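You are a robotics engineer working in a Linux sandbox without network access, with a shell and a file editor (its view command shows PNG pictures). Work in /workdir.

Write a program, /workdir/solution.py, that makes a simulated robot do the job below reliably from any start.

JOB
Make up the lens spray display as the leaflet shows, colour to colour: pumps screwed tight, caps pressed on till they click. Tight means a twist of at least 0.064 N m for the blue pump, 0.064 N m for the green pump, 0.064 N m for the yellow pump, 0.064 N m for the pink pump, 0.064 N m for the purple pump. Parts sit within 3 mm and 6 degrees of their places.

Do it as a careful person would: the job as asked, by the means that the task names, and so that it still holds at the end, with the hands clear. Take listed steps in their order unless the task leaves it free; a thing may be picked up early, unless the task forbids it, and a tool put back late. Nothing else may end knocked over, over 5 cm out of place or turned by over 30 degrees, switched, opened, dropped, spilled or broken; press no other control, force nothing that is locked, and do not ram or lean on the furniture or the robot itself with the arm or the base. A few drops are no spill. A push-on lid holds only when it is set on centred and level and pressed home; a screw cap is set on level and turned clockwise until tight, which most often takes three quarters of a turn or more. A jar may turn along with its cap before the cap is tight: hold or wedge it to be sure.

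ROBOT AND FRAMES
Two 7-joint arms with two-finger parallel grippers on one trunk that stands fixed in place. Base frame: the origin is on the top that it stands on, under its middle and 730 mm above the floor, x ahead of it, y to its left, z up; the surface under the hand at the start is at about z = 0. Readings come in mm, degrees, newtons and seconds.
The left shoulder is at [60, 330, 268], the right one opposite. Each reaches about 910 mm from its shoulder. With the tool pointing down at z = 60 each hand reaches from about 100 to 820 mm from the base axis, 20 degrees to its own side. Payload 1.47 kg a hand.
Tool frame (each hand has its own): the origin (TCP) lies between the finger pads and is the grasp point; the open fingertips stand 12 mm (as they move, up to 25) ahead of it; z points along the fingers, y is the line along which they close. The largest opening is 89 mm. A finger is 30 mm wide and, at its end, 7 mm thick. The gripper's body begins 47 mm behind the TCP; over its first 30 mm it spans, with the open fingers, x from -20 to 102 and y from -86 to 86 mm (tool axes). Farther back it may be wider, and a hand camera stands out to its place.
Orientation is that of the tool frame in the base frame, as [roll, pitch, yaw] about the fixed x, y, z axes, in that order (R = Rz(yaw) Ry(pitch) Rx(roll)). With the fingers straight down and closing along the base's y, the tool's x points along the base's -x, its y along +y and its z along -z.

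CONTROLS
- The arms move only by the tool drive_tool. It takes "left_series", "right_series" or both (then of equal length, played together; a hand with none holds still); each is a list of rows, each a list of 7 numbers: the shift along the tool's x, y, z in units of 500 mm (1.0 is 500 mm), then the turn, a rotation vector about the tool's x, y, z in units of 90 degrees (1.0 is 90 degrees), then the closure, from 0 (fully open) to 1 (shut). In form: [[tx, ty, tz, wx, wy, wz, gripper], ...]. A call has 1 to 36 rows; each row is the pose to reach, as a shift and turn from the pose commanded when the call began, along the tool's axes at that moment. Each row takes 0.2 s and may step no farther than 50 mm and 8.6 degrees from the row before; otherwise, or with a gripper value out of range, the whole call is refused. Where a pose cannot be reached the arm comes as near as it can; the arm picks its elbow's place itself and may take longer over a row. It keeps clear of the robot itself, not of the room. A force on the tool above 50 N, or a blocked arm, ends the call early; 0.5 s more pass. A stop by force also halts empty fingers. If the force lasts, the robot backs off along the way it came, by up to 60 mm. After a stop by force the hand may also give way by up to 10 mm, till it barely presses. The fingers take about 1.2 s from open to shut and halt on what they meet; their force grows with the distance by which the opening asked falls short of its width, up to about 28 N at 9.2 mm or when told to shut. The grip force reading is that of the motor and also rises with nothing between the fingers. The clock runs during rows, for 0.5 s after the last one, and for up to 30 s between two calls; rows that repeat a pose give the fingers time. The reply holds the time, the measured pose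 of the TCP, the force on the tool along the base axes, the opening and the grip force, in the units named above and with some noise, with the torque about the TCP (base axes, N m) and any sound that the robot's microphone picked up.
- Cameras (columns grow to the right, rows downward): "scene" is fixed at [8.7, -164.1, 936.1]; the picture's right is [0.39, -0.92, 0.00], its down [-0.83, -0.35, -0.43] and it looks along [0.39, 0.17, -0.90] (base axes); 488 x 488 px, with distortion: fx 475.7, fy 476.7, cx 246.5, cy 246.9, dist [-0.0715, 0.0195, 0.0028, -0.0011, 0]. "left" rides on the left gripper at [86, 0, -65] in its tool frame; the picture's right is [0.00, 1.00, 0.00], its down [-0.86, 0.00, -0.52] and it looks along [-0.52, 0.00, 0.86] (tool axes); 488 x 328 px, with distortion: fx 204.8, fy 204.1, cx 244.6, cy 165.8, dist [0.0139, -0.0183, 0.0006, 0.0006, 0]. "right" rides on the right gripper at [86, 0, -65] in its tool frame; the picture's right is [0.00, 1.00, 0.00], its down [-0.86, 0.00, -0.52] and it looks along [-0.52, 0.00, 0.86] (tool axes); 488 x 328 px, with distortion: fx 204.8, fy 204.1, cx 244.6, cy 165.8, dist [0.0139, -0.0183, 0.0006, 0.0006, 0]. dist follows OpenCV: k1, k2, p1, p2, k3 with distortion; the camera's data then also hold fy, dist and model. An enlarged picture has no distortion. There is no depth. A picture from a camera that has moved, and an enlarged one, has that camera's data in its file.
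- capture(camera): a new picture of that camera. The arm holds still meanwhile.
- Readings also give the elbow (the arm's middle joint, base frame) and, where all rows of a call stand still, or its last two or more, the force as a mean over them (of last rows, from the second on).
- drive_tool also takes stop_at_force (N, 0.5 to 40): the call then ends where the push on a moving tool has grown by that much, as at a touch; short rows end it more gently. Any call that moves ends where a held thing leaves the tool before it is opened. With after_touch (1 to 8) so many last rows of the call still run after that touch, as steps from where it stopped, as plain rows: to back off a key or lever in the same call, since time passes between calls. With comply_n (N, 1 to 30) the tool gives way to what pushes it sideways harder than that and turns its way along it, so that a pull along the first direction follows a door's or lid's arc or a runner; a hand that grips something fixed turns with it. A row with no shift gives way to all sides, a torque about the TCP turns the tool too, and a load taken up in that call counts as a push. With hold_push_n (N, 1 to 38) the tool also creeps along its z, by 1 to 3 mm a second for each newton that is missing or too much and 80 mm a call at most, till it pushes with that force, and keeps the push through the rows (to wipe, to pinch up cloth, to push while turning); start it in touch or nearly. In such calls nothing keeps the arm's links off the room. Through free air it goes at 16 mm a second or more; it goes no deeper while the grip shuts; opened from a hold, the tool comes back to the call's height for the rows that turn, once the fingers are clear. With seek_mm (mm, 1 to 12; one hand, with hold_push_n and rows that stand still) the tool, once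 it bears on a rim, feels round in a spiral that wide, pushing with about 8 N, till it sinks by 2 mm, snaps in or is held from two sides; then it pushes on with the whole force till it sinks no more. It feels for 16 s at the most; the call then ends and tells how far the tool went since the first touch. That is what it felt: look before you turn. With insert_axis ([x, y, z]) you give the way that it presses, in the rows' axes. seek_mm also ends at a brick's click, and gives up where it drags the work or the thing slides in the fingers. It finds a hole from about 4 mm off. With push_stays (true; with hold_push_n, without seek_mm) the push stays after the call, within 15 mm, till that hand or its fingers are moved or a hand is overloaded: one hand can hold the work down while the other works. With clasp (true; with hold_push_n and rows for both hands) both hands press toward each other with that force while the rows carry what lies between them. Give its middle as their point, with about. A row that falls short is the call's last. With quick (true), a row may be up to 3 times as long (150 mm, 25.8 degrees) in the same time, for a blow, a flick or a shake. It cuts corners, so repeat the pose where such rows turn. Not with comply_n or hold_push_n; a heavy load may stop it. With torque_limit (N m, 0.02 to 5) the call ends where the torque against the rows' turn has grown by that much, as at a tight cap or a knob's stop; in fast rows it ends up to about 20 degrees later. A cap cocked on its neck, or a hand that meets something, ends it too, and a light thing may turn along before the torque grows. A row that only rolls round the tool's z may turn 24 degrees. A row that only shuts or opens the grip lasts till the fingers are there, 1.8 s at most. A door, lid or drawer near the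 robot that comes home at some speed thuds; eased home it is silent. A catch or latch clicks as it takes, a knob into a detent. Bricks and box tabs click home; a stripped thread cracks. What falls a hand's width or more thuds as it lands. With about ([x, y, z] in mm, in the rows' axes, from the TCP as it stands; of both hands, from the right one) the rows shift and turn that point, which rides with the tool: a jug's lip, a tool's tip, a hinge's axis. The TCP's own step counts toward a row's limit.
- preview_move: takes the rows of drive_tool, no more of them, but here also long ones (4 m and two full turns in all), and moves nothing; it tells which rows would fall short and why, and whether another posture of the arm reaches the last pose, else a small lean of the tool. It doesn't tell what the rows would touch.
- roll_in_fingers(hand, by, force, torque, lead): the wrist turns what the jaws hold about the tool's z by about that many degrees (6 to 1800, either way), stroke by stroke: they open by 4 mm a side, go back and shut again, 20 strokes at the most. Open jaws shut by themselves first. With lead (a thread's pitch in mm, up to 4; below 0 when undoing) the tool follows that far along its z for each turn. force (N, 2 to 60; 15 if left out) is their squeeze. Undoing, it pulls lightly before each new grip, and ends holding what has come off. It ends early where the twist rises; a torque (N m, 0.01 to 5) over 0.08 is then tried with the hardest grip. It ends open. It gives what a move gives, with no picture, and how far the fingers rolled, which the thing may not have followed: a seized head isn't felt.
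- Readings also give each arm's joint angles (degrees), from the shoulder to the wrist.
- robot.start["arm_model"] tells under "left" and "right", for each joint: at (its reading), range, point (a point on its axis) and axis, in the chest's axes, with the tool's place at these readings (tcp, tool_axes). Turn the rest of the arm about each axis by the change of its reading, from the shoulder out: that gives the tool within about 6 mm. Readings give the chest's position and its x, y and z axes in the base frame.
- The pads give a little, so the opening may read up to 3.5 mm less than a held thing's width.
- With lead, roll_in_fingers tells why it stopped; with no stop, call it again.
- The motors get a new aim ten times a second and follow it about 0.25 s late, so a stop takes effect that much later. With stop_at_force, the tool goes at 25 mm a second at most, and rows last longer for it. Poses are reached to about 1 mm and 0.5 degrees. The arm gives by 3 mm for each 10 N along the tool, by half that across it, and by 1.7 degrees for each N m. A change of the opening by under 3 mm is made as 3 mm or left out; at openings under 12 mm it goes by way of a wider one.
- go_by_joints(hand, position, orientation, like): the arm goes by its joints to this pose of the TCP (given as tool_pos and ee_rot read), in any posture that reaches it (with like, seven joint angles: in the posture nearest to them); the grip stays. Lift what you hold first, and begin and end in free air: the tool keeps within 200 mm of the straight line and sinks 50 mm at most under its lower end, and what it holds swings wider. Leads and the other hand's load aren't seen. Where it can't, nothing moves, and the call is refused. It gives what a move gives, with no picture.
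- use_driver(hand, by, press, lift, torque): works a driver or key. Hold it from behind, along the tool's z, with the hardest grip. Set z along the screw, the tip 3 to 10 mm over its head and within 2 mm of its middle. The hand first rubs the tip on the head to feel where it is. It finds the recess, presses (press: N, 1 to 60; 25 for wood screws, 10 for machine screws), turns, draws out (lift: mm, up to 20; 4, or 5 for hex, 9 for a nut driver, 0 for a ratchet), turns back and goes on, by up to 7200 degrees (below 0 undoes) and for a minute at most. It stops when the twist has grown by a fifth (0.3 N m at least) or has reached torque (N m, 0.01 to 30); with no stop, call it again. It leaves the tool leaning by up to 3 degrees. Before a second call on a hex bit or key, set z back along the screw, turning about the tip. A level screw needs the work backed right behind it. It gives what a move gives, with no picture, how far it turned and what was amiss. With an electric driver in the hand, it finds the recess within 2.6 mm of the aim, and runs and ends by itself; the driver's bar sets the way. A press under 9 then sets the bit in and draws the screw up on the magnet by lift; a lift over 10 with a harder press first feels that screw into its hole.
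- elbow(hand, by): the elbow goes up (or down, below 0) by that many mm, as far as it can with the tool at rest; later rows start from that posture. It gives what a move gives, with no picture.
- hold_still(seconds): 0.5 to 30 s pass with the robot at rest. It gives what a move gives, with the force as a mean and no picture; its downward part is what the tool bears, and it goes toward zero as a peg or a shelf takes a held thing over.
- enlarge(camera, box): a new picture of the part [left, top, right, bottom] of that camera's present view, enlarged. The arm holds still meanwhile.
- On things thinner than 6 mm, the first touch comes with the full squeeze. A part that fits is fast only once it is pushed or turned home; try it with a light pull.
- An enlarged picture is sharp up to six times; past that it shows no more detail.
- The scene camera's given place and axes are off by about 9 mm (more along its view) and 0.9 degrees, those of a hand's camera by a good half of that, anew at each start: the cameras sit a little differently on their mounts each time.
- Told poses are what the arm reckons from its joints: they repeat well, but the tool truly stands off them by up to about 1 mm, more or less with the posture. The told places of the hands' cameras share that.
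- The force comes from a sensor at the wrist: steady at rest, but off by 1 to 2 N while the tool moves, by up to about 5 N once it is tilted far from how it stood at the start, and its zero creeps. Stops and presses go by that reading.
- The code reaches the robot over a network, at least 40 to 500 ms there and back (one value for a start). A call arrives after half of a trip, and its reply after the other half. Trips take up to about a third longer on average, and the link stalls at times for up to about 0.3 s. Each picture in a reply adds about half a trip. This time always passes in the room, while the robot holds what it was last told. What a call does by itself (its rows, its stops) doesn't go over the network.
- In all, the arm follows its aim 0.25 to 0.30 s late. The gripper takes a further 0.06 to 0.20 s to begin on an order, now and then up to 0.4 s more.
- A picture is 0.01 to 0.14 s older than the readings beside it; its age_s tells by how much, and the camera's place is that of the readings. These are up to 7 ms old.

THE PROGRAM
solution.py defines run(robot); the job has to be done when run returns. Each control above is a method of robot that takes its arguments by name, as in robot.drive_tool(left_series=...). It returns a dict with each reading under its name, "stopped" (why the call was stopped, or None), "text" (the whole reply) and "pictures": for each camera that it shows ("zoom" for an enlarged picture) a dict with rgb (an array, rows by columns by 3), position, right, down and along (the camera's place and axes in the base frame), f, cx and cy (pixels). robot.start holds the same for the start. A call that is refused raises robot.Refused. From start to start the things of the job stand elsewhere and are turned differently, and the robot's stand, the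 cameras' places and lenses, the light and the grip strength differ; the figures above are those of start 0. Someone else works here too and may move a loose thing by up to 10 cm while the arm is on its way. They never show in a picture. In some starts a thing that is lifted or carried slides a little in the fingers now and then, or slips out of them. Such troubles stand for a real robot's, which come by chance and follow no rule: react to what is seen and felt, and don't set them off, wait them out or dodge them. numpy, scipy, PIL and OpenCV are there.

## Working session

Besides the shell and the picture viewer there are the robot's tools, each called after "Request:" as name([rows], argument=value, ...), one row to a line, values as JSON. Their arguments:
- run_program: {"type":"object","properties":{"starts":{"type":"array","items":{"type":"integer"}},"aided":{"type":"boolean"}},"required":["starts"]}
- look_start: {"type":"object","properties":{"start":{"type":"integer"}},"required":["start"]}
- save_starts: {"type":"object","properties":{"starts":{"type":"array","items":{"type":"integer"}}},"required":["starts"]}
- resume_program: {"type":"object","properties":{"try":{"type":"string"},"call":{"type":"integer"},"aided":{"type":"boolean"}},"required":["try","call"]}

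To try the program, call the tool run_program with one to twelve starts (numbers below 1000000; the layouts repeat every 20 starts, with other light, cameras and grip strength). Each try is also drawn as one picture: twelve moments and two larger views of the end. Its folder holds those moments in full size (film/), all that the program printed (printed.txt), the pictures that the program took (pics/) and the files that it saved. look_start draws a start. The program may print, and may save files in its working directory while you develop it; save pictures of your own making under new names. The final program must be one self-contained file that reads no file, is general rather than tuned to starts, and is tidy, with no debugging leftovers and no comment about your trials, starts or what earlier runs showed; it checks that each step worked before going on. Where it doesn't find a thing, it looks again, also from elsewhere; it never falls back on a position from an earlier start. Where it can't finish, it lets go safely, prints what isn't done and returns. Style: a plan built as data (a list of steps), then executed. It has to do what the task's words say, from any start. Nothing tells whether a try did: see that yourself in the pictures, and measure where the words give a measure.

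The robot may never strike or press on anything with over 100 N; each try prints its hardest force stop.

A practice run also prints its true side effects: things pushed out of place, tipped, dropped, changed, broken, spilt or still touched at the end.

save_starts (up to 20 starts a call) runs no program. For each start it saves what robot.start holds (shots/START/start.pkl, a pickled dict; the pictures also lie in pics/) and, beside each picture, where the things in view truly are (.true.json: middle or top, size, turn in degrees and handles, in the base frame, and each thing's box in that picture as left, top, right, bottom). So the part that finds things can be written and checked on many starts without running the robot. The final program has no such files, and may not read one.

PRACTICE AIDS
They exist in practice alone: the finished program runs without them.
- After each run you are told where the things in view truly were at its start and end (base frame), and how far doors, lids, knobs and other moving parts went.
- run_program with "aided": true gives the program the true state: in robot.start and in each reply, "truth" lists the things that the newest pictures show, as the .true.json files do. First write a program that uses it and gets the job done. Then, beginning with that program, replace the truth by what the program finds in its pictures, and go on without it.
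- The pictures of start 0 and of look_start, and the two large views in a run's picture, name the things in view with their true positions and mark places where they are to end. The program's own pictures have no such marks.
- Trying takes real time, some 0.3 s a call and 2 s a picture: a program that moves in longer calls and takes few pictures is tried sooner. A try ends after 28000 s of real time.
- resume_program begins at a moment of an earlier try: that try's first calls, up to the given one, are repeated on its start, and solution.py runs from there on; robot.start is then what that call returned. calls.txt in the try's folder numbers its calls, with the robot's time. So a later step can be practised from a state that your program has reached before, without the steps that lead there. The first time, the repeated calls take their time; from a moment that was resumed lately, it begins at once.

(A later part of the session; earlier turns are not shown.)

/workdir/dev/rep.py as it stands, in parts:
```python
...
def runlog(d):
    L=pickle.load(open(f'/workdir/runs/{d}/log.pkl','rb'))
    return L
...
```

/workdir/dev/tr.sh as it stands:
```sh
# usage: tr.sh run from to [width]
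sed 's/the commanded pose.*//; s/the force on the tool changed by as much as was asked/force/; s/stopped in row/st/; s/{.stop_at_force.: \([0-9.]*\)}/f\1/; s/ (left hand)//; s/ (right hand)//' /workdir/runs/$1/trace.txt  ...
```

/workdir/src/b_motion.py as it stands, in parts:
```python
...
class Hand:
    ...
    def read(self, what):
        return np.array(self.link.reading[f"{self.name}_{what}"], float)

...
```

View /workdir/runs/040_start137/film.png

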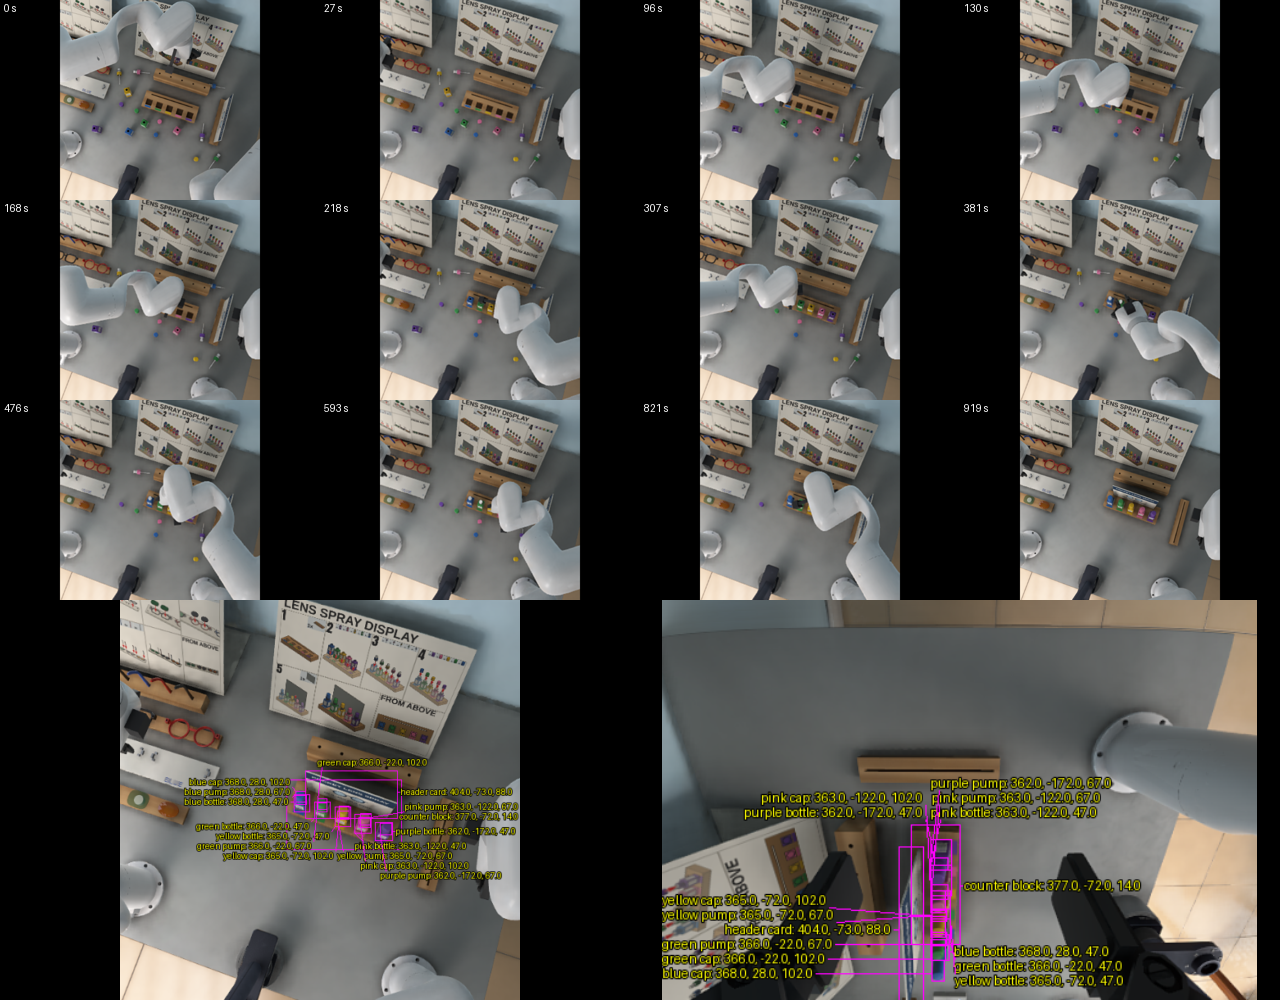

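```bash
cd /workdir; cp -r src /tmp/src_040; cat > /tmp/t6.py <<'E'
exec(open('/workdir/dev/rep.py').read())
np.set_printoptions(precision=0,suppress=True,linewidth=200)
for d in sorted(os.path.basename(p) for p in glob.glob('/workdir/runs/'+sys.argv[1]+'_*')):
    L=runlog(d);s='';
    for j,(a,k,r) in enumerate(L):
        if a=='go_by_joints' and isinstance(r,str):
            if not (L[j-1][0]=='go_by_joints' and isinstance(L[j-1][2],str)): s+=f' |{j}:'
            s+='R'
            if not isinstance(L[j+1][2],str):
                n=L[j+1];h=k['hand']
                if n[0]=='drive_tool': s+=f"d{round(abs(np.array(n[2][h+'_joint angles'])-k['like']).max())}"
                else: s+='g'
        elif a=='go_by_joints':
            e=abs(np.array(r[k['hand']+'_joint angles'])-k['like']).max()
            if e>12: s+=f' |{j}:OFF{round(e)}{L[j+1][0][0]}'
    print(d,s)
E
python3 /tmp/t6.py 040
```

```text
040_start115  |261:Rg |263:Rg |265:Rg |267:Rd16
040_start116 
040_start119  |400:OFF17c
040_start120  |179:OFF13c |307:Rg |309:Rg |311:Rg |313:Rd4
040_start123  |187:Rg |488:OFF13d
040_start124  |179:Rg |222:Rg |457:OFF15c
040_start126  |138:OFF28g |182:Rg
040_start130  |128:OFF14g
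040_start132  |142:Rg |230:Rg |283:Rg |285:Rg |287:Rg |289:Rd13 |298:Rg
040_start134  |331:OFF12c |388:OFF12c
040_start137  |307:Rg |309:Rg |311:Rg |313:Rd10
040_start161  |77:OFF15c |179:Rg
```

```bash
cd /workdir; sh dev/tr.sh 040_start124 250 300 190; echo; sh dev/tr.sh 040_start115 440 490 170
```

```text
 252  543.6     l drive f5 [314.9 -29.7 103.6] w 31.60 F [ 0.1 -0.1 -0.3] M [0.01, 0.03, 0.01] []
 254  546.3     l drive {'hold_push_n': 4, 'torque_limit': 0.11} [315.1 -29.6 103.3] w 22.90 F [0.6 0.1 0.2] M [0.02, 0.03, 0.0] ['st 3: the torque grew by the amount asked; 
 256  549.1 STEP fit pump (purple pump) 1
 256  549.1 !! fit pump (purple pump) : the purple pump is hard to get at
 256  549.1 recover
 256  549.1 STEP fit pump (green pump) 2
 256  549.1 slide [ 8.1 20. ]
 256  549.1 TAKE holder left lean 10 10 at [454.2  19.7  -0. ]
 260  556.6   refind holder 0.83 2 [ 0.3  0.5  0.  -0.   0.  -0.1]  
 261  562.5     l drive f5 [453.3  18.   58.4] w 67.90 F [ 0.1 -0.4  0.2] M [0.06, 0.04, 0.01] []
 262  564.6   gripped 44.10 [-0.2  0.  -0.7  0.  -0.   0. ]
 264  568.5     l drive f7 [463.6  37.5  63.2] w 44.10 F [-0.1 -0.3 -4.5] M [0.05, 0.03, 0.03] []
 268  572.7   refind holder 0.85 1 [ 0.1  0.7 -0.   0.   0.   0.2]  
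 268  572.7 TAKE green pump left lean 20 70 at [ 419.7 -104.8   11.4]
 274  579.4   refind green pump 0.73 4 [-0.   2.  -0.4  0.7 -0.   0. ]  
 275  586.3     l drive f5 [410.1 -89.   30.8] w 38.90 F [0.3 0.3 0.4] M [-0.03, 0.05, 0.0] []
 277  589.7 !! fit pump (green pump) : the fingers did not shut on the green pump as they should
 277  589.7 recover
 278  591.4 search ['green pump']
 287  608.6   watch green pump 0.52 6 [ -0.  -36.2 -43.1  -6.2   0.    0. ]  
 287  608.6 STEP fit pump (purple pump) 2
 287  608.6 slide [-35.9  11.5]
 287  608.6 TAKE holder left lean 10 10 at [463.1  39.2  -0. ]
 291  618.6   refind holder 0.87 2 [ 0.1  0.3 -0.  -0.   0.  -0.2]  
 292  624.5     l drive f5 [462.7  38.   56.9] w 67.60 F [ 0.4 -0.2 -0.1] M [0.03, 0.07, 0.02] []
 293  626.6   gripped 44.10 [-0.8  0.   0.9  0.  -0.   0. ]
 295  630.0     l drive f7 [427.8  48.8  61.1] w 44.10 F [ 0.1 -0.3 -4.2] M [0.04, 0.01, 0.01] []
 299  634.0   refind holder 0.75 1 [ 0.6  0.3 -0.  -0.  -0.   0. ]  
 299  634.0 TAKE purple pump left lean 0 90 at [496.7  51.   11.4]

 440  848.4     r drive f10 [ 404.3 -164.9  172.5] w 2.90 F [-0.3  0.9  0.6] M [-0.18, 0.04, -0.02] ["st 16: force; 
 440  848.4   squared [0.  0.  0.5 0.  0.  0. ] None
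 443  850.0   corner [-0.6 -0.   0.  -0.   0.   0. ] 
 443  850.0   refind block 0.58 2 [ 0.4 -0.5  0.   0.  -0.  -0. ]  
 443  850.0   sight [ 0.1 -0.   0.9 -0.1  0.1  0. ]
 444  854.2     r drive f2.5 [ 412.3 -172.5  171.2] w 2.90 F [ 0.   0.6 -0.3] M [-0.12, -0.04, 0.0] []
 445  857.4     r drive f3.5 [ 412.1 -166.7  152.4] w 2.90 F [-0.2  0.4  0.2] M [-0.11, -0.01, 0.0] ["st 12: force; 
 449  864.3   left 6.00
 449  864.3 STEP right card 1
 453  870.0   refind block 0.47 2 [ 0.8 -0.5 -0.   0.   0.  -0. ]  
 453  870.0   sight [ 0.3  0.3 -0.6  0.6  0.   0. ]
 453  870.0   top 0.87 2.14 None
 454  876.0     r drive f4 [408.  -75.6 151.6] w 36.00 F [-0.2  0.9  0.2] M [-0.15, -0.03, -0.01] []
 459  884.6   left 7.50
 462  886.0   refind block 0.52 2 [-0.2  0.3  0.   0.   0.  -0. ]  
 462  886.0   sight [0.  0.5 0.  0.6 0.  0.1]
 462  886.0   top 0.94 2.31 None
 463  892.0     r drive f4 [408.3 -75.8 151.4] w 35.60 F [0.  0.9 0. ] M [-0.15, 0.0, -0.01] []
 468  900.4   left 8.10
 471  901.7   refind block 0.55 2 [-0.1  0.1  0.   0.   0.   0.1]  
 471  901.7   sight [-0.   0.4  0.   0.7  0.1  0. ]
 471  901.7   top 0.94 1.65 None
 472  907.7     r drive f4 [408.3 -75.2 151.5] w 36.00 F [0.  0.9 0.1] M [-0.16, -0.01, -0.01] []
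 477  916.3   left 6.00
 477  916.3 !! right card : the card does not stand upright
 477  916.3 recover
 477  916.3 STEP right card 2
 481  918.8   refind block 0.47 2 [ 0.5 -0.3 -0.   0.  -0.  -0.1]  
 481  918.8   sight [ 0.1  0.4 -0.1  0.6 -0.   0.1]
 481  918.8   top 0.93 0.08 None
 481  918.8 STEP inspect 1
 485  924.0   refind block 0.77 2 [-1.5  0.6  0.   0.  -0.   0.2]  
 485  924.0   sight [ 0.1 -0.2  0.7  0.2 -0.2 -0.1]
 485  924.0   offset card 0.85 -2.16 None None
 485  924.0   offset blue cap 0.63 -1.83 None None
 485  924.0   offset green cap 0.61 -1.14 None None
 485  924.0   offset yellow cap 0.62 -1.33 None None
 485  924.0   offset pink cap 0.61 -1.07 None None
 485  924.0   offset purple cap 0.66 -0.90 None None
 485  924.0 STEP withdraw 1
```

```bash
cd /workdir; sh dev/tr.sh 040_start132 484 556 190
```

```text
 484  933.2     r drive f7 [504.5 -79.   60.4] w 44.00 F [-0.2 -0.3 -3.8] M [0.05, -0.02, 0.0] []
 488  936.7   refind holder 0.87 1 [-1.1  1.  -0.   0.   0.  -0. ]  
 488  936.7 STEP slot card (card) 1
 488  936.7 TAKE card right lean 0 0 at [ 271.6 -310.5    3. ]
 492  941.4   refind card 0.76 2 [-0.3 -0.   0.  -0.  -0.  -0.1]  
 493  946.7     r drive f5 [ 316.  -313.2  147.7] w 26.30 F [-0.1  0.   0.1] M [0.02, 0.0, 0.0] []
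 494  948.1   gripped 3.00 [-0.8  0.  -0.2  0.   0.   0. ]
 495  949.5     r drive {} [ 316.7 -312.4  248.4] w 0.00 F [ 0.1 -0.1  0.1] M [0.04, 0.01, -0.01] ['st 4: the held thing left the tool; 
 495  949.5 !! slot card (card) : st 4: the held thing left the tool; 
 495  949.5 recover
 496  950.7 search ['card']
 507  968.9   watch card 0.33 6 [0. 0. 0. 0. 0. 0.] LOST 
 511  976.5   watch card 0.34 9 [0. 0. 0. 0. 0. 0.] LOST 
 515  983.6   watch card 0.35 9 [0. 0. 0. 0. 0. 0.] LOST 
 520  992.7 STEP slot card (card) 2
 520  992.7 TAKE card right lean 0 0 at [ 271.8 -310.2    3. ]
 524  999.9   refind card 0.79 2 [ 1.4  0.5  0.  -0.   0.   0.1]  
 525 1005.1     r drive f5 [ 315.8 -313.7  147.8] w 26.60 F [0.1 0.  0.4] M [0.03, 0.0, 0.0] []
 526 1006.8   gripped 3.00 [ 0.6  0.  -0.3  0.   0.   0. ]
 530 1012.1   refind block 0.47 1 [-0.6  0.2  0.   0.  -0.   0. ]  
 530 1012.1   sight [ 0.1  0.1  0.2  0.1 -0.1  0. ]
 531 1016.0     r drive f4 [ 428.4 -137.4  197.7] w 3.00 F [0. 0. 0.] M [0.0, 0.0, 0.0] []
 532 1021.4     r drive f10 [ 429.  -137.2  159.5] w 3.00 F [ 0.3 -0.4  1.4] M [0.17, -0.08, -0.05] ["st 24: force; 
 532 1021.4   squared [  0.    0.  -13.2   0.    0.    0. ] None
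 535 1022.8   corner [ 6.5 -0.4 -0.   0.   0.  -0. ] 
 535 1022.8   refind block 0.53 2 [-0.6 -0.6 -0.   0.   0.   0.3]  
 535 1022.8   sight [-0.1  0.2 -0.1  0.2  0.1 -0.1]
 536 1027.7     r drive f2.5 [ 437.2 -134.8  160.3] w 3.00 F [-0.2  0.1 -0.1] M [0.0, -0.01, 0.01] ["st 16: force; 
 538 1030.3     r drive f4 [ 428.8 -129.1  185. ] w 3.00 F [-0.2  0.1  0. ] M [0.0, -0.03, 0.0] []
 539 1034.4     r drive f10 [ 429.3 -129.4  159.3] w 3.00 F [-0.1  0.   0.9] M [0.02, 0.01, 0.0] ["st 17: force; 
 539 1034.4   squared [ 0.  -0.  -0.2 -0.  -0.  -0. ] None
 542 1035.8   corner [ 0. -0. -0.  0.  0. -0.] 
 542 1035.8   refind block 0.52 2 [ 0.7  0.4 -0.   0.  -0.  -0.1]  
 542 1035.8   sight [ 0.1 -0.  -0.3  0.  -0.1  0. ]
 543 1039.6     r drive f2.5 [ 437.6 -135.2  157.8] w 3.00 F [ 0.1  0.1 -0.1] M [-0.01, 0.01, 0.0] []
 544 1042.4     r drive f3.5 [ 438.5 -129.9  141.4] w 3.00 F [-0.2 -0.1 -0.1] M [0.02, -0.01, -0.01] ["st 11: force; 
 548 1049.4   left 5.90
 548 1049.4 STEP right card 1
 552 1055.1   refind block 0.51 2 [ 0.4 -0.4 -0.   0.   0.  -0.1]  
 552 1055.1   sight [ 0.1  0.6 -0.4  0.7  0.1 -0. ]
 552 1055.1   top 0.93 0.14 None
 552 1055.1 STEP inspect 1
 556 1060.2   refind block 0.75 2 [-0.6  1.3 -0.   0.   0.   0.1]  
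 556 1060.2   sight [-0.2  0.3  0.   0.3  0.3  0.1]
 556 1060.2   offset card 0.88 -1.21 None None
 556 1060.2   offset blue cap 0.65 -0.43 None None
 556 1060.2   offset green cap 0.61 -0.68 None None
 556 1060.2   offset yellow cap 0.60 -1.09 None None
 556 1060.2   offset pink cap 0.62 -0.69 None None
 556 1060.2   offset purple cap 0.65 -0.58 None None
 556 1060.2 STEP withdraw 1
```

```bash
cd /workdir; cat src/e_finding.py; cat dev/pics.py; cat dev/rep.py | head -60
```

```text
# ---------------------------------------------------------------- finding things

ON_TABLE = (20, 20, 0, 0, 0, 20)


@dataclass
class Stance:
    """A way in which a part can rest: its pose over a spot of the table, the height at which its colour shows,
    and the turns that differ."""
    rest: np.ndarray
    height: float
    yaws: range


STANCES = {
    "bottle": [Stance(shift(), 66, range(0, 90, 15)), Stance(shift(-14, 0, 14) @ turn(y=90), 24, range(0, 360, 10))],
    "pump": [Stance(shift(-8, 0, COLLAR_RADIUS) @ turn(y=90), 12, range(0, 360, 10)),
             Stance(shift(z=HOLDER_HEIGHT), HOLDER_HEIGHT + 8, range(1)),
             Stance(shift(-8, 0, 15.1) @ turn(y=104.6), 13, range(0, 360, 10))],
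    "cap": [Stance(shift(), 14, range(1)), Stance(shift(-12, 0, 10) @ turn(y=90), 12, range(0, 180, 15))],
}


def around(pose, far, step, yaws=(0,)):
    """Level poses on a grid round a pose."""
    span = np.arange(-far, far + step / 2, step)
    return np.array([pose @ shift(x, y) for x, y in product(span, span)])[:, None] @ [turn(z=yaw) for yaw in yaws]


def match(views, edges, guesses, play=ON_TABLE, solids=(), give=3.0):
    """Fits the outline, beginning at the best of the guesses; gives how well it then fits, and its pose."""
    guesses = np.reshape(guesses, (-1, 4, 4))
    rough = [view for view in views if view.wide] or views
    scores = likeness(rough, edges, guesses, solids, give)
    if scores.max() < 0.06:
        return 0.0, guesses[0]
    pose = fit(views, edges, guesses[scores.argmax()], play, (2 * give, give, 2, 1.5), solids)
    return likeness(views, edges, pose[None], solids)[0], pose


def best(matches):
    return max(matches, key=lambda found: found[0], default=(0.0, None))


def calibrate(views):
    """Finds how the cameras sit on the hands, from how they see the block and the open fingers; gives the
    block's pose."""
    edges, seen = outline("block"), []
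    guesses = np.reshape([around(spot, 15, 5, (0, 180)) for spot in block_spots(views)], (-1, 4, 4))
    if not len(guesses):
        raise Trouble("the block is not found")
    block = guesses[likeness([view for view in views if view.wide], edges, guesses, give=5).argmax()]
    for view in views:
        score, pose = match([view], edges, around(block, 20, 5, (-3, 0, 3)), (20, 20, 10, 1.5, 1.5, 20))
        if score > 0.5:
            seen.append((view, *sightings(view, edges, pose, 2)))
    hands = list(dict.fromkeys(view.hand for view in views))
    if any(sum(view.hand is hand for view, *_ in seen) < 2 for hand in hands):
        raise Trouble("the block is not seen well enough")
    play = np.r_[50, 50, 0.2, 0, 0, 50, np.tile((6, 6, 6, 0.6, 0.6, 0.6), len(hands))]
    done = np.zeros(len(play))
    for view in views:
        view.mask(fingers=False)
    for reach in (0, 0, 6, 4, 2, 1.5):
        fingers = [(view, *sightings(view, finger_edges(view.width), view.tool, reach)) for view in views if reach]
        rows = []
        for k, (view, points, planes, spread) in enumerate(seen + fingers):
            on_block = k < len(seen)
            gaps, by_thing, by_camera = misfit(view, block if on_block else view.tool, points, planes)
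            slopes = np.hstack([by_thing * on_block] + [by_camera * (hand is view.hand) for hand in hands])
            rows.append((gaps, slopes, np.hypot(spread, 3 if on_block else reach / 8)))
        change = settle(*map(np.concatenate, zip(*rows)), play, done)
        done, block = done + change, block @ twist(change[:6])
        for hand, step in zip(hands, change[6:].reshape(-1, 6)):
            hand.mount = hand.mount @ twist(step)
    for view in views:
        view.mask()
    return block


def block_spots(views):
    return spots(plan_view(views, "wood", BLOCK_HEIGHT - 8), 260, 80, 4)


def find_block(views, block, solids):
    return best(match(views, block.edges, around(spot, 15, 5, (0, 180)), solids=solids, give=4)
                for spot in block_spots(views))


def find_holder(views):
    plan = plan_view(views, "wood", HOLDER_HEIGHT)
    return best(match(views, outline("holder"), around(spot, 8, 4), give=4) for spot in spots(plan, 270, 44, 3))


def find_card(views):
    """The card in its stand, by the stand's wood or by the card's dark band."""
    guesses = spots(plan_view(views, "wood", 4), 220, 40, 10) + spots(plan_view(views, "navy", 136), 200, 24, 2)
    score, pose = best(match(views, outline("card"), around(spot @ shift(z=3), 24, 8, (-4, 0, 4)),
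                             (20, 20, 0, 2, 0, 20), give=4) for spot in guesses)
    if not score:
        return score, pose
    stand_score, pose = match_in_stand(views, pose)
    return min(score, stand_score), pose


def match_in_stand(views, card):
    """Places the card by its stand, which shows well from every side."""
    ground = flat(*card[:2, 3], heading(card[:, 0]))
    guesses = [ground @ shift(x, y) for x, y in product(range(-24, 25, 3), range(-6, 7, 3))]
    score, stand = match(views, outline("stand"), guesses, solids=Thing("card").solids(card))
    return score, stand @ shift(z=3)


def find_leaflets(views):
    """The leaflets that lean at the back of the table."""
    guesses = around(shift(550, 0), 0, 1, (-94, -90, -86)).reshape(1, -1, 4, 4)
    guesses = (np.array([shift(x, y) for x in range(-120, 130, 10) for y in range(-300, 760, 12)])[:, None] @ guesses)
    guesses = guesses.reshape(-1, 4, 4)
    scores = likeness([view for view in views if view.wide], outline("leaflet"), guesses, give=7)
    found = []
    for _ in range(2):
        score, pose = best(match(views, outline("leaflet"), guesses[k], give=8) for k in np.argsort(-scores)[:6])
        if score > 0.4:
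            found.append(pose)
        scores[abs(guesses[:, 1, 3] - pose[1, 3]) < 400] = -1
    return found


def find_clutter(views, known, leaflets):
    """Solids over the wooden racks that are no part of this job, and over the flat things between those that run
    on out of sight. A rack by a leaflet holds tall things. A narrow strip is only the wood's glow on the table."""
    plan = np.minimum(plan_view(views, "wood", 8), plan_view(views, "wood", 24)) > 0.5
    x, y = np.meshgrid(TABLE_X, TABLE_Y)
    points = np.stack([x, y, np.full(x.shape, 10)], -1)
    plan &= (x > 120) & (y > -380)
    for pose, half, _ in known:
        plan &= (abs(apply(inverse(pose), points)) > half + 22).any(-1)
    plan = cv2.morphologyEx(plan.astype(np.uint8), cv2.MORPH_CLOSE, np.ones((13, 3)))
    for pose in leaflets:
        plan[(abs(pose[0, 3] - 82 - x) < GRID) & (abs(pose[1, 3] - y) < 280)] = 0
    racks = [((TABLE_X[c] - 6, TABLE_Y[r] - 6), (TABLE_X[c + w - 1] + 6, TABLE_Y[r + h - 1] + 6))
             for c, r, w, h, area in cv2.connectedComponentsWithStats(plan)[2][1:] if area > 150 and w > 7 and h > 20]
    running_on = [rack for rack in racks if rack[1][1] > TABLE_Y[-12]]
    solids = []
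    for (left, near), (right, far) in racks:
        far += 300 * (far > TABLE_Y[-12])
        tall = any(abs(pose[0, 3] - right) < 45 for pose in leaflets)
        solids.append(box(shift(), (left, near, 0), (right, far, HOLDER_HEIGHT if tall else 32)))
        if tall:
            solids.append(box(shift(), (left, near + 20, 0), (right + 20, far, 175)))
    if len(running_on) > 1:
        solids.append(box(shift(), (*np.min(running_on, (0, 1)), 0), (*np.max(running_on, (0, 1)), 15)))
    return solids


def find_part(views, part, solids, others):
    """The best match for a part, away from the other things of its colour."""
    rough = [view for view in views if view.wide] or views
    found = []
    for stance in STANCES[part.kind]:
        if best(found)[0] > 0.6:
            break
        edges = part.edges.moved(stance.rest)
        for spot in spots(plan_view(rough, part.colour, stance.height, solids), 22, 22, 6):
            score, pose = match(views, edges, around(spot, 3, 3, stance.yaws), ON_TABLE, solids, 2.5)
            if not any(inside(other.solids(), apply(pose, (0, 0, stance.height)), 4) for other in others):
                found.append((score, pose @ stance.rest))
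            if best(found)[0] > 0.6:
                break
    score, pose = best(found)
    if part.kind == "cap" and score:
        mouths = likeness(views, CAP_MOUTH, np.array([pose, pose @ CAP_FLIPPED]), solids)
        if mouths[1] > mouths[0] + 0.25 * (lean(pose) < 45):
            pose = pose @ CAP_FLIPPED
    return score, pose


def is_lying_pump(thing):
    return thing.kind == "pump" and lean(thing.pose) > 45 and thing.pose[2, 3] < 20


def match_nearby(views, thing, pose, solids):
    """Fits a thing near a pose, from which it can have moved only over the table."""
    ground = flat(*pose[:2, 3], heading(pose[:, 2]))
    rest = inverse(ground) @ pose
    spin = 0 if thing.kind in ("pump", "cap") and abs(pose[2, 2]) > 0.7 else 5
    score, ground = match(views, thing.edges.moved(rest), around(ground, 6, 2), (5, 5, 0, 0, 0, spin), solids, 2)
    return score, ground @ rest


def match_lying_pump(views, pump, solids):
    """Fits a pump as lying flat and as tipped onto its head. Only the finest edges tell the two apart."""
    def sharpness(pose):
        hiders = [*solids, *pump.solids(pose)]
        return sum(likeness([view], pump.edges, pose[None], hiders, 0.5)[0] for view in views if not view.wide)

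    ground = flat(*pump.pose[:2, 3], heading(pump.pose[:, 2]))
    found = [match_nearby(views, pump, ground @ shift(along) @ stance.rest, solids)
             for stance in STANCES["pump"][::2] for along in (4, 12)]
    return found[np.argmax([sharpness(pose) - 0.09 * (lean(pose) > 95) for _, pose in found])]


def match_in_place(views, thing, solids):
    """Fits a thing that has moved little."""
    if thing.kind == "card":
        return match_in_stand(views, thing.pose)
    if is_lying_pump(thing) and len({view.hand for view in views}) > 1:
        return match_lying_pump(views, thing, solids)
    return match_nearby(views, thing, thing.pose, solids)


def match_in_hand(views, part, tool, grasp, solids):
    """The grasp as it is now. Between the pads a part can slide and tip; that is believed only if it shows clearly."""
    pivot = grasp.copy()
    pivot[:3, 3] = 0, 0, apply(grasp, (0, 0, 18))[2]
    edges, held = part.edges.moved(inverse(pivot)), tool @ inverse(grasp) @ pivot

    def moves(shifts, turns):
        places = np.array([held @ shift(x, 0, z) for x, z in product(shifts, shifts)])
        return (places[:, None] @ [turn(y=angle) for angle in turns]).reshape(-1, 4, 4)

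    same = likeness(views, edges, moves(np.arange(-1, 1.1, 0.5), (-1.5, 0, 1.5)), solids, 0.8).max()
    guesses = moves(np.arange(-9, 9.1, 1.2), range(-21, 22, 3))
    poses = np.array([fit(views, edges, guesses[k], (3, 0.3, 3, 0.4, 6, 0.4), (1.5, 1, 0.7), solids)
                      for k in np.argsort(-likeness(views, edges, guesses, give=0.8))[:5]])
    scores = likeness(views, edges, poses, solids, 0.8)
    slid = scores.max() > max(0.4, same + 0.1)
    return pivot @ inverse(poses[scores.argmax()]) @ tool if slid else grasp


def inside(solids, point, margin=0.0):
    return any((abs(apply(inverse(pose), point)) < half + margin).all() for pose, half, _ in solids)
"""usage: pics.py run call... : montage of the pictures taken at (or first after) these calls"""
exec(open('/workdir/dev/rep.py').read())
d=sys.argv[1];L=runlog(d)
allf=sorted([f for f in glob.glob(f'/workdir/runs/{d}/pics/*.png') if not os.path.basename(f).startswith('000')],key=lambda f:int(os.path.basename(f).split('_')[0]))
ims=[]
for c in map(int,sys.argv[2:]):
    i=[j for j in shots(L) if j>=c][0]
    n=sum(len(x[2].get('pictures',{})) for x in L[1:i] if not isinstance(x[2],str))
    im=np.array(Image.open(allf[n]).convert('RGB').resize((488,328)));im=(255*(im/255)**.8).astype(np.uint8)
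    cv2.putText(im,str(i),(4,18),0,.6,(255,0,0),2);ims.append(Image.fromarray(im))
mont(ims,'/tmp/m.png',3)
"""views of a traced run (rgb from the PNGs), cameras calibrated as in the run"""
exec(open('/workdir/dev/off.py').read())
import os
def runlog(d):
    L=pickle.load(open(f'/workdir/runs/{d}/log.pkl','rb'))
    return L
def view_at(d,L,i,H):
    """i: call number (1-based)"""
    a,k,r=L[i];last=next(L[j][2] for j in range(i,-1,-1) if not isinstance(L[j][2],str) and 'left_tool_pos' in L[j][2])
    h=H[k['camera']];h.set(last);name,p=list(r['pictures'].items())[0]
    allf=sorted([f for f in glob.glob(f'/workdir/runs/{d}/pics/*.png') if not os.path.basename(f).startswith('000')],key=lambda f:int(os.path.basename(f).split('_')[0]))
    n=sum(len(x[2].get('pictures',{})) for x in L[1:i] if not isinstance(x[2],str))
    fs=[allf[n]];assert fs[0].endswith(name+'.png'),(fs,name)
    p=dict(p,rgb=np.array(Image.open(fs[0]).convert('RGB')))
    v=View(p,h,NO_ARM);v.box=k.get('box');v.i=i;v.truth={t['name']:t for t in r.get('truth',[])};return v
def shots(L): return [i for i,(a,k,r) in enumerate(L) if a in('capture','enlarge') and not isinstance(r,str) and k['camera']!='scene']
def opened(d):
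    L=runlog(d);H={n:FH(n) for n in HANDS};c=f'/tmp/cal_{d}.pkl'
    if os.path.exists(c):
        m,blk=pickle.load(open(c,'rb'))
        for n in H: H[n].mount,H[n].cast=m[n]
    else:
        V=[view_at(d,L,i,H) for i in shots(L)[:24]]
        blk=calibrate(V);pickle.dump(({n:(H[n].mount,H[n].cast) for n in H},blk),open(c,'wb'))
    return L,H,blk
```

```bash
cd /workdir; cat src/c_vision.py
```

```text
# ---------------------------------------------------------------- pictures

# Hue, the difference in hue at which a tint has faded out, and the saturation at which it is full.
TINTS = {"blue": (215, 26, 0.55), "green": (131, 45, 0.42), "yellow": (49, 14, 0.62), "pink": (334, 30, 0.38),
         "purple": (265, 32, 0.42), "wood": (28, 14, 0.35), "navy": (213, 26, 0.42)}
LAYERS = (*TINTS, "white", "dark", "any")


def twist(six):
    """A small move: three shifts and three turns."""
    return shift(*six[:3]) @ turn(*six[3:])


class View:
    """A picture from a hand's camera, split into layers that tell how well each pixel fits a tint."""

    def __init__(self, picture, hand, other_arm):
        self.hand, self.tool, self.width, self.other_arm = hand, hand.pose, hand.width, other_arm
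        self.wide = "dist" in picture
        if hand.mount is None:
            told = shift(*picture["position"])
            told[:3, :3] = Rotation.from_matrix(
                np.transpose([picture[axis] for axis in ("right", "down", "along")])).as_matrix()
            hand.mount = inverse(self.tool) @ told
        self.focal, self.centre = picture["f"], np.array([picture["cx"], picture["cy"]])
        rgb = np.asarray(picture["rgb"], np.float32)
        if self.wide:
            lens = np.array([[self.focal, 0, picture["cx"]], [0, picture["fy"], picture["cy"]], [0, 0, 1]])
            plain = np.array([[self.focal, 0, picture["cx"]], [0, self.focal, picture["cy"]], [0, 0, 1]])
            maps = cv2.initUndistortRectifyMap(lens, np.array(picture["dist"], float), None, plain,
                                               rgb.shape[1::-1], cv2.CV_32FC1)
            rgb = cv2.remap(rgb, *maps, cv2.INTER_CUBIC, borderMode=cv2.BORDER_REPLICATE).clip(0)
        rgb = cv2.GaussianBlur(rgb, (0, 0), 0.7) + 1
        if hand.cast is None:
            ratios = (rgb / rgb[..., 1:2])[rgb[..., 1] > 50]
            hand.cast = np.median(ratios[abs(ratios - 1).max(1) < 0.2], 0)
        self.rgb = rgb / hand.cast
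        hue, saturation, value = cv2.split(cv2.cvtColor(self.rgb, cv2.COLOR_RGB2HSV))
        saturation *= value / (value + 3)
        layers = [np.clip(2 - 2 * abs(wrap(hue - middle)) / spread, 0, 1)
                  * np.clip((saturation / full - 0.35) / 0.65, 0, 1) for middle, spread, full in TINTS.values()]
        layers += [2.5 * np.log(self.rgb.min(2) + 8), -1.5 * np.log(value + 8), 4 * np.log(self.rgb.min(2) + 8)]
        self.layers = np.array(layers, np.float16)
        self.mask()

    @property
    def pose(self):
        return self.tool @ self.hand.mount

    def pixels(self, local):
        """Where points in the camera's frame appear."""
        return self.centre + self.focal * local[..., :2] / np.maximum(local[..., 2:], 1)

    def mask(self, fingers=True):
        """Marks as blind the picture's rim, and what the other arm and the hand's own fingers hide."""
        blind = np.ones(self.rgb.shape[:2], np.uint8)
        blind[2:-2, 2:-2] = 0
        own = hand_spheres(round(self.width))
        own = own[(own[:, 3] < 11) & (abs(own[:, 0]) < 20) & fingers]
        local = apply(inverse(self.pose), np.vstack([apply(self.tool, own[:, :3]), self.other_arm[:, :3]]))
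        for pixel, depth, radius in zip(self.pixels(local), local[:, 2], np.r_[own[:, 3], self.other_arm[:, 3]]):
            if depth > max(25, 2 * radius):
                cv2.circle(blind, pixel.round().astype(int).tolist(), int((radius + 1.5) * self.focal / depth), 1, -1)
        self.blind = blind.astype(bool)

    def cells(self, pixels):
        """The rows and columns nearest to the pixels."""
        height, width = self.blind.shape
        return (np.clip(pixels[..., 1] + 0.5, 0, height - 1).astype(int),
                np.clip(pixels[..., 0] + 0.5, 0, width - 1).astype(int))

    def sees(self, points, solids=()):
        """Which points lie in the picture with nothing in front of them."""
        seen = ~self.blind[self.cells(self.pixels(apply(inverse(self.pose), points)))]
        seen[seen] = unhidden(self.pose[:3, 3], points[seen], solids)
        return seen

    def box_round(self, points):
        """The part of the picture, of its own shape, that holds the points."""
        pixels, size = self.pixels(apply(inverse(self.pose), points)), np.array(self.blind.shape[::-1])
        half = size / 2 * np.clip(((np.ptp(pixels, axis=0) + 16) / size).max(), 1 / 6, 1)
        middle = np.clip((pixels.min(0) + pixels.max(0)) / 2, half, size - half)
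        return np.r_[middle - half, middle + half].round().astype(int).tolist()


def unhidden(eyes, points, solids):
    """Which lines of sight from the eyes to the points pass all the solids."""
    eyes, points = np.broadcast_arrays(eyes, points)
    seen = np.ones(len(points), bool)
    if not len(points):
        return seen
    start, sight = eyes.mean(0), (points - eyes).mean(0)
    spread = max(norm(eyes - start).max(), norm(points - start - sight).max())
    for pose, half, is_round in solids:
        aside = pose[:3, 3] - start
        aside -= sight * np.clip(aside @ sight / (sight @ sight), 0, 1)
        if norm(aside) < spread + norm(half) and seen.any():
            to_solid, half = inverse(pose), half - 1
            eye = apply(to_solid, eyes[seen])
            rays = apply(to_solid, points[seen]) - eye + 1e-9
            faces = (np.array([[-half], [half]]) - eye) / rays
            enter, leave = np.maximum(faces.min(0).max(1), 0), np.minimum(faces.max(0).min(1), 1 - 2 / norm(rays))
            passes = enter > leave
            if is_round:
                nearest = np.clip(-(eye * rays)[:, :2].sum(1) / norm(rays[:, :2]) ** 2, enter, leave)
                passes |= norm((eye + nearest[:, None] * rays)[:, :2]) > half[0]
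            seen[seen] = passes
    return seen


# ---------------------------------------------------------------- outlines

@dataclass
class Edges:
    """Points on the edges of a shape. An edge shows where its own face is seen and the face beyond it is not."""
    point: np.ndarray
    along: np.ndarray
    face: np.ndarray
    beyond: np.ndarray
    layer: np.ndarray

    def __add__(self, other):
        return Edges(*(np.concatenate(pair) for pair in zip(vars(self).values(), vars(other).values())))

    def above(self, z):
        return Edges(*(values[self.point[:, 2] > z] for values in vars(self).values()))

    def moved(self, pose):
        turned = (v @ pose[:3, :3].T for v in (self.along, self.face, self.beyond))
        return Edges(apply(pose, self.point), *turned, self.layer)

    def shown(self, view, poses, solids=()):
        """The edge points that show at each of the poses: which pose, which point, its place in the camera's
        frame and the way out of its face in the picture."""
        to_camera = inverse(view.pose) @ poses
        eyes = inverse(to_camera)[:, :3, 3]
        own = eyes @ self.face.T > (self.point * self.face).sum(1)
        which, index = np.nonzero(own & (eyes @ self.beyond.T < (self.point * self.beyond).sum(1)))
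        local = np.einsum("nab,nb->na", to_camera[which, :3, :3], self.point[index]) + to_camera[which, :3, 3]
        seen = view.sees(apply(view.pose, local), solids)
        which, index, local = which[seen], index[seen], local[seen]
        out = np.cross(local, np.einsum("nab,nb->na", to_camera[which, :3, :3], self.along[index]))[:, :2]
        return which, index, local, out / (norm(out)[:, None] + 1e-9)


def edge(a, b, face, beyond, tint, spacing):
    """The edge from a to b, which runs anticlockwise round its face."""
    count = max(1, round(norm(b - a) / spacing))
    points = a + (np.arange(count)[:, None] + 0.5) / count * (b - a)
    return Edges(points, *(np.tile(v, (count, 1)) for v in ((b - a) / norm(b - a), face, beyond)),
                 np.full(count, LAYERS.index(tint)))


def joined(parts):
    return sum(parts[1:], parts[0])


def mark(corners, z, tint, spacing=5):
    """A patch of a tint that faces up."""
    up, ring = np.array([0, 0, 1.0]), np.c_[corners, np.full(len(corners), z)]
    return joined([edge(a, b, up, -up, tint, spacing) for a, b in zip(ring, np.roll(ring, -1, 0))])


def prism(corners, low, high, tint, spacing=4, ends="both"):
    """An upright prism; ends tells which of its rims are free: "low", "high", "both" or "none"."""
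    up = np.array([0, 0, 1.0])
    foot, top = (np.c_[corners, np.full(len(corners), z)] for z in (low, high))
    sides = np.cross(foot - np.roll(foot, 1, 0), up)
    sides /= norm(sides)[:, None]
    lines = [(foot[k - 1], top[k - 1], sides[k - 1], sides[k]) for k in range(len(foot))]
    lines += [(top[k - 1], top[k], up, sides[k]) for k in range(len(foot)) if ends in ("high", "both")]
    lines += [(foot[k], foot[k - 1], -up, sides[k]) for k in range(len(foot)) if ends in ("low", "both")]
    return joined([edge(a, b, one, two, tint, spacing) + edge(b, a, two, one, tint, spacing)
                   for a, b, one, two in lines])


def circle(radius, x=0.0, y=0.0, count=16):
    angles = np.arange(count) * 2 * np.pi / count
    return np.c_[np.cos(angles), np.sin(angles)] * radius * (1 + 3.3 / count ** 2) + (x, y)


def oblong(length, width, x=0.0, y=0.0):
    return np.array([(1, -1), (1, 1), (-1, 1), (-1, -1)]) * (length / 2, width / 2) + (x, y)


# ---------------------------------------------------------------- matching outlines to pictures

def drop(inner, outer, layer):
    """How much a layer falls across an edge; a face of any tint may as well be the darker side."""
    return np.clip(np.where(layer == LAYERS.index("any"), abs(inner - outer), inner - outer), -1, 1)


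def likeness(views, edges, poses, solids=(), give=1.5):
    """For each pose, how well the outline fits the pictures, from 0 to 1. It may be off by give mm."""
    total, weight = np.zeros(len(poses)), np.zeros(len(poses))
    for view in views:
        which, index, local, out = edges.shown(view, poses, solids)
        scale = view.focal / norm(local)
        pixels, step = view.pixels(local), out * np.maximum(1.2, give * scale)[:, None]
        inner, outer = view.cells(pixels - step), view.cells(pixels + 1.5 * step)
        layer = edges.layer[index]
        contrast = drop(view.layers[(layer, *inner)], view.layers[(layer, *outer)], layer)
        worth = np.minimum(scale, 2) ** 2 * ~view.blind[outer]
        total += np.bincount(which, contrast * worth, len(poses))
        weight += np.bincount(which, worth, len(poses))
    return total / (weight + 8)


def sightings(view, edges, pose, reach, solids=()):
    """Looks for each edge within reach mm of where it should be. For those that are found: the model's point,
    the normal of the plane of sight on which it lies, in the camera's frame, and how sure that is in mm."""
    _, index, local, out = edges.shown(view, pose[None], solids)
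    scale = view.focal / norm(local)
    step = np.maximum(0.4, reach * scale / 10)
    pixels = view.pixels(local)[:, None] + out[:, None] * (step[:, None] * np.arange(-15, 16))[..., None]
    if not len(index):
        return np.zeros((0, 3)), np.zeros((0, 3)), np.zeros(0)
    colours = cv2.remap(view.rgb, pixels.astype(np.float32), None, cv2.INTER_LINEAR, borderMode=cv2.BORDER_REPLICATE)
    slope = norm(gaussian_filter1d(colours, 1.0, axis=1, order=1))[:, 4:-4]
    cells = view.cells(pixels)
    layer = edges.layer[index][:, None]
    tint, blind = view.layers[(layer, *cells)].astype(float), view.blind[cells]
    fall = drop(tint[:, :-8], tint[:, 8:], layer).clip(0) * ~(blind[:, :-8] | blind[:, 8:])
    peak = (slope[:, 1:-1] >= slope[:, :-2]) & (slope[:, 1:-1] > slope[:, 2:])
    merit = peak * (fall * np.sqrt(slope))[:, 1:-1] * (1 - 0.005 * np.arange(-10, 11) ** 2)
    rows, best = np.arange(len(index)), merit.argmax(1) + 1
    before, here, after = (slope[rows, best + k] for k in (-1, 0, 1))
    offset = best - 11 + 0.5 * (before - after) / np.minimum(before - 2 * here + after, -1e-9)
    found = (merit.max(1) > 0) & (fall[rows, best] > 0.15)
    place = (pixels[:, 15] + out * (step * offset)[:, None] - view.centre)[found] / view.focal
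    planes = np.c_[out[found], -(out[found] * place).sum(1)]
    return edges.point[index[found]], planes / norm(planes)[:, None], np.hypot(0.35 / scale[found], 0.12)


def misfit(view, pose, points, planes):
    """How far the points are off their planes of sight, and how that changes with a twist of the thing
    and with a twist of the camera."""
    to_camera = inverse(view.pose) @ pose
    local, normals = apply(to_camera, points), planes @ to_camera[:3, :3]
    return ((local * planes).sum(1), np.c_[normals, np.radians(np.cross(points, normals))],
            -np.c_[planes, np.radians(np.cross(local, planes))])


def settle(gaps, slopes, spread, play, done):
    """The change that best closes the gaps, outliers aside. Play tells how far each unknown may lie from
    its first guess, and done how far it has gone already."""
    play, change = np.maximum(play, 1e-4), np.zeros(len(play))
    for _ in range(6):
        weights = 1 / (spread ** 2 + (gaps + slopes @ change) ** 2)
        change = np.linalg.solve((slopes.T * weights) @ slopes + np.diag(play ** -2),
                                 -(slopes.T * weights) @ gaps - done / play ** 2)
    return change


def fit(views, edges, pose, play, reaches=(6, 4, 2.5, 1.5), solids=()):
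    """Moves the pose till the outline lies on the edges in the pictures."""
    done = np.zeros(6)
    for reach in reaches:
        rows = []
        for view in views:
            points, planes, spread = sightings(view, edges, pose, reach, solids)
            rows.append((*misfit(view, pose, points, planes)[:2], np.hypot(spread, reach / 8)))
        change = settle(*map(np.concatenate, zip(*rows)), np.array(play, float), done)
        pose, done = pose @ twist(change), done + change
    return pose


GRID = 4.0
TABLE_X, TABLE_Y = np.arange(-40, 760, GRID), np.arange(-560, 560, GRID)


def plan_view(views, tint, z, solids=()):
    """How much the views agree that there is a tint at this height, over the whole table."""
    points = np.stack(np.meshgrid(TABLE_X, TABLE_Y, [z]), -1).reshape(-1, 3)
    total, weight = np.zeros(len(points)), np.zeros(len(points))
    for view in views:
        seen = view.sees(points, solids)
        local = apply(inverse(view.pose), points[seen])
        worth = (view.focal / norm(local)) ** 2 * ((view.pose[2, 3] - z) / norm(local)) ** 2
        total[seen] += worth * view.layers[(LAYERS.index(tint), *view.cells(view.pixels(local)))]
        weight[seen] += worth
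    return (total / (weight + 0.02)).reshape(len(TABLE_Y), -1).astype(np.float32)


def spots(plan, length, width, count, rim=10):
    """The level poses at which an oblong of this size stands out most in a plan view."""
    span = np.arange(-(n := int((length / 2 + width / 2 + rim) / GRID)), n + 1) * GRID
    x, y = np.meshgrid(span, span)
    yaws = np.arange(0, 180, 180 if length == width else 4)
    scores = []
    for angle in np.radians(yaws):
        out = np.maximum(abs(x * np.cos(angle) + y * np.sin(angle)) - length / 2,
                         abs(y * np.cos(angle) - x * np.sin(angle)) - width / 2)
        inner, outer = out <= 0, (out > 0) & (out <= rim)
        scores.append(cv2.filter2D(plan, -1, inner / inner.sum() - 0.6 * outer / outer.sum()))
    best = np.max(scores, 0)
    rows, columns = np.nonzero((best == cv2.dilate(best, np.ones((7, 7)))) & (best > 0.05))
    order = np.argsort(-best[rows, columns])[:count]
    yaw = yaws[np.argmax(scores, 0)]
    return [flat(TABLE_X[c], TABLE_Y[r], yaw[r, c]) for r, c in zip(rows[order], columns[order])]
```

```bash
cd /workdir; python3 dev/pics.py 040_start132 490 505 509 513 522 523; cat dev/bench_of.py; for d in 040_start132 039_start106 039_start121 033_start72; do grep -h -n "card" runs/$d/trace.txt | grep -E "watch|refind|search|!!|squared|corner" | cut -c1-150; grep squared runs/$d/trace.txt; echo; done
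```

```text
"""a Bench as it stood after the survey of a traced run"""
exec(open('/workdir/dev/rep.py').read())
from fake import Fake
import copy,warnings;warnings.simplefilter('ignore')
def bench_of(d):
    L=runlog(d);H={n:FH(n) for n in HANDS};V=[view_at(d,L,i,H) for i in shots(L)[:24]]
    F=Fake(globals(),copy.deepcopy(L[0][2]));b=Bench(F);keep=Bench.tour
    Bench.tour=lambda s:[V];survey(b);Bench.tour=keep
    for h in b.hands: h.mount=H[h.name].mount;F.set(h.name,h.parking)
    b.link.reading=dict(F.r);return b,F
319: 492  941.4   refind card 0.76 2 [-0.3 -0.   0.  -0.  -0.  -0.1]  
323: 495  949.5 !! slot card (card) : stopped in row 4 (right hand): the held thing left the tool; the commanded pose is now the measured one
325: 496  950.7 search ['card']
326: 507  968.9   watch card 0.33 6 [0. 0. 0. 0. 0. 0.] LOST 
327: 511  976.5   watch card 0.34 9 [0. 0. 0. 0. 0. 0.] LOST 
328: 515  983.6   watch card 0.35 9 [0. 0. 0. 0. 0. 0.] LOST 
331: 524  999.9   refind card 0.79 2 [ 1.4  0.5  0.  -0.   0.   0.1]  
 532 1021.4   squared [  0.    0.  -13.2   0.    0.    0. ] None
 539 1034.4   squared [ 0.  -0.  -0.2 -0.  -0.  -0. ] None

304: 469  976.3   refind card 0.82 2 [ 1.3 -0.2  0.   0.   0.   0.3]  
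308: 472  985.4 !! slot card (card) : stopped in row 4 (right hand): the held thing left the tool; the commanded pose is now the measured one
310: 473  986.8 search ['card']
313: 488 1019.7   refind card 0.54 2 [ 2.3  0.3 -0.   0.   0.   0. ]  
319: 499 1047.4 !! slot card (card) : the card does not come down on the block
325: 506 1059.9 !! slot card (card) : the card does not come down on the block
331: 513 1072.6 !! slot card (card) : the card does not come down on the block
337: 520 1085.1 !! slot card (card) : the card does not come down on the block
344: 525 1096.5 !! slot card (card) : the card does not come down on the block
351: 530 1107.9 !! slot card (card) : the card does not come down on the block
357: 537 1120.5 !! slot card (card) : the card does not come down on the block
360: 538 1122.2 !! right card : the card is not in the slot
363: 538 1122.2 !! right card : the card is not in the slot
366: 538 1122.2 !! right card : the card is not in the slot
369: 538 1122.2 !! right card : the card is not in the slot
372: 538 1122.2 !! right card : the card is not in the slot
375: 538 1122.2 !! right card : the card is not in the slot
378: 538 1122.2 !! right card : the card is not in the slot
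381: 538 1122.2 !! right card : the card is not in the slot

292: 459  908.3   refind card 0.83 2 [ 0.2  0.7 -0.   0.   0.   0.2]  
296: 462  917.0 !! slot card (card) : stopped in row 4 (right hand): the held thing left the tool; the commanded pose is now the measured one
298: 463  918.1 search ['card']
299: 477  946.7   watch card 0.39 9 [0. 0. 0. 0. 0. 0.] LOST 
300: 481  953.3   watch card 0.38 9 [0. 0. 0. 0. 0. 0.] LOST 
301: 486  962.1   watch card 0.36 9 [0. 0. 0. 0. 0. 0.] LOST 
304: 494  980.2   refind card 0.84 2 [-0.2 -0.2 -0.   0.  -0.   0.1]  
 503 1005.0   squared [ 0.  0. -2.  0.  0.  0.] None

338: 517  982.8   refind card 0.83 2 [-0.4 -0.4 -0.  -0.   0.  -0. ]  
342: 520  991.2 !! slot card (card) : stopped in row 4 (right hand): the held thing left the tool; the commanded pose is now the measured one
344: 521  992.5 search ['card']
345: 531 1001.7   watch card 0.38 6 [0. 0. 0. 0. 0. 0.] LOST 
346: 539 1016.1   watch card 0.37 9 [0. 0. 0. 0. 0. 0.] LOST 
349: 548 1031.5   refind card 0.76 2 [ 0.3 -0.4  0.  -0.   0.   0.1]  
 556 1051.9   squared [0.  0.  0.3 0.  0.  0. ] None
```

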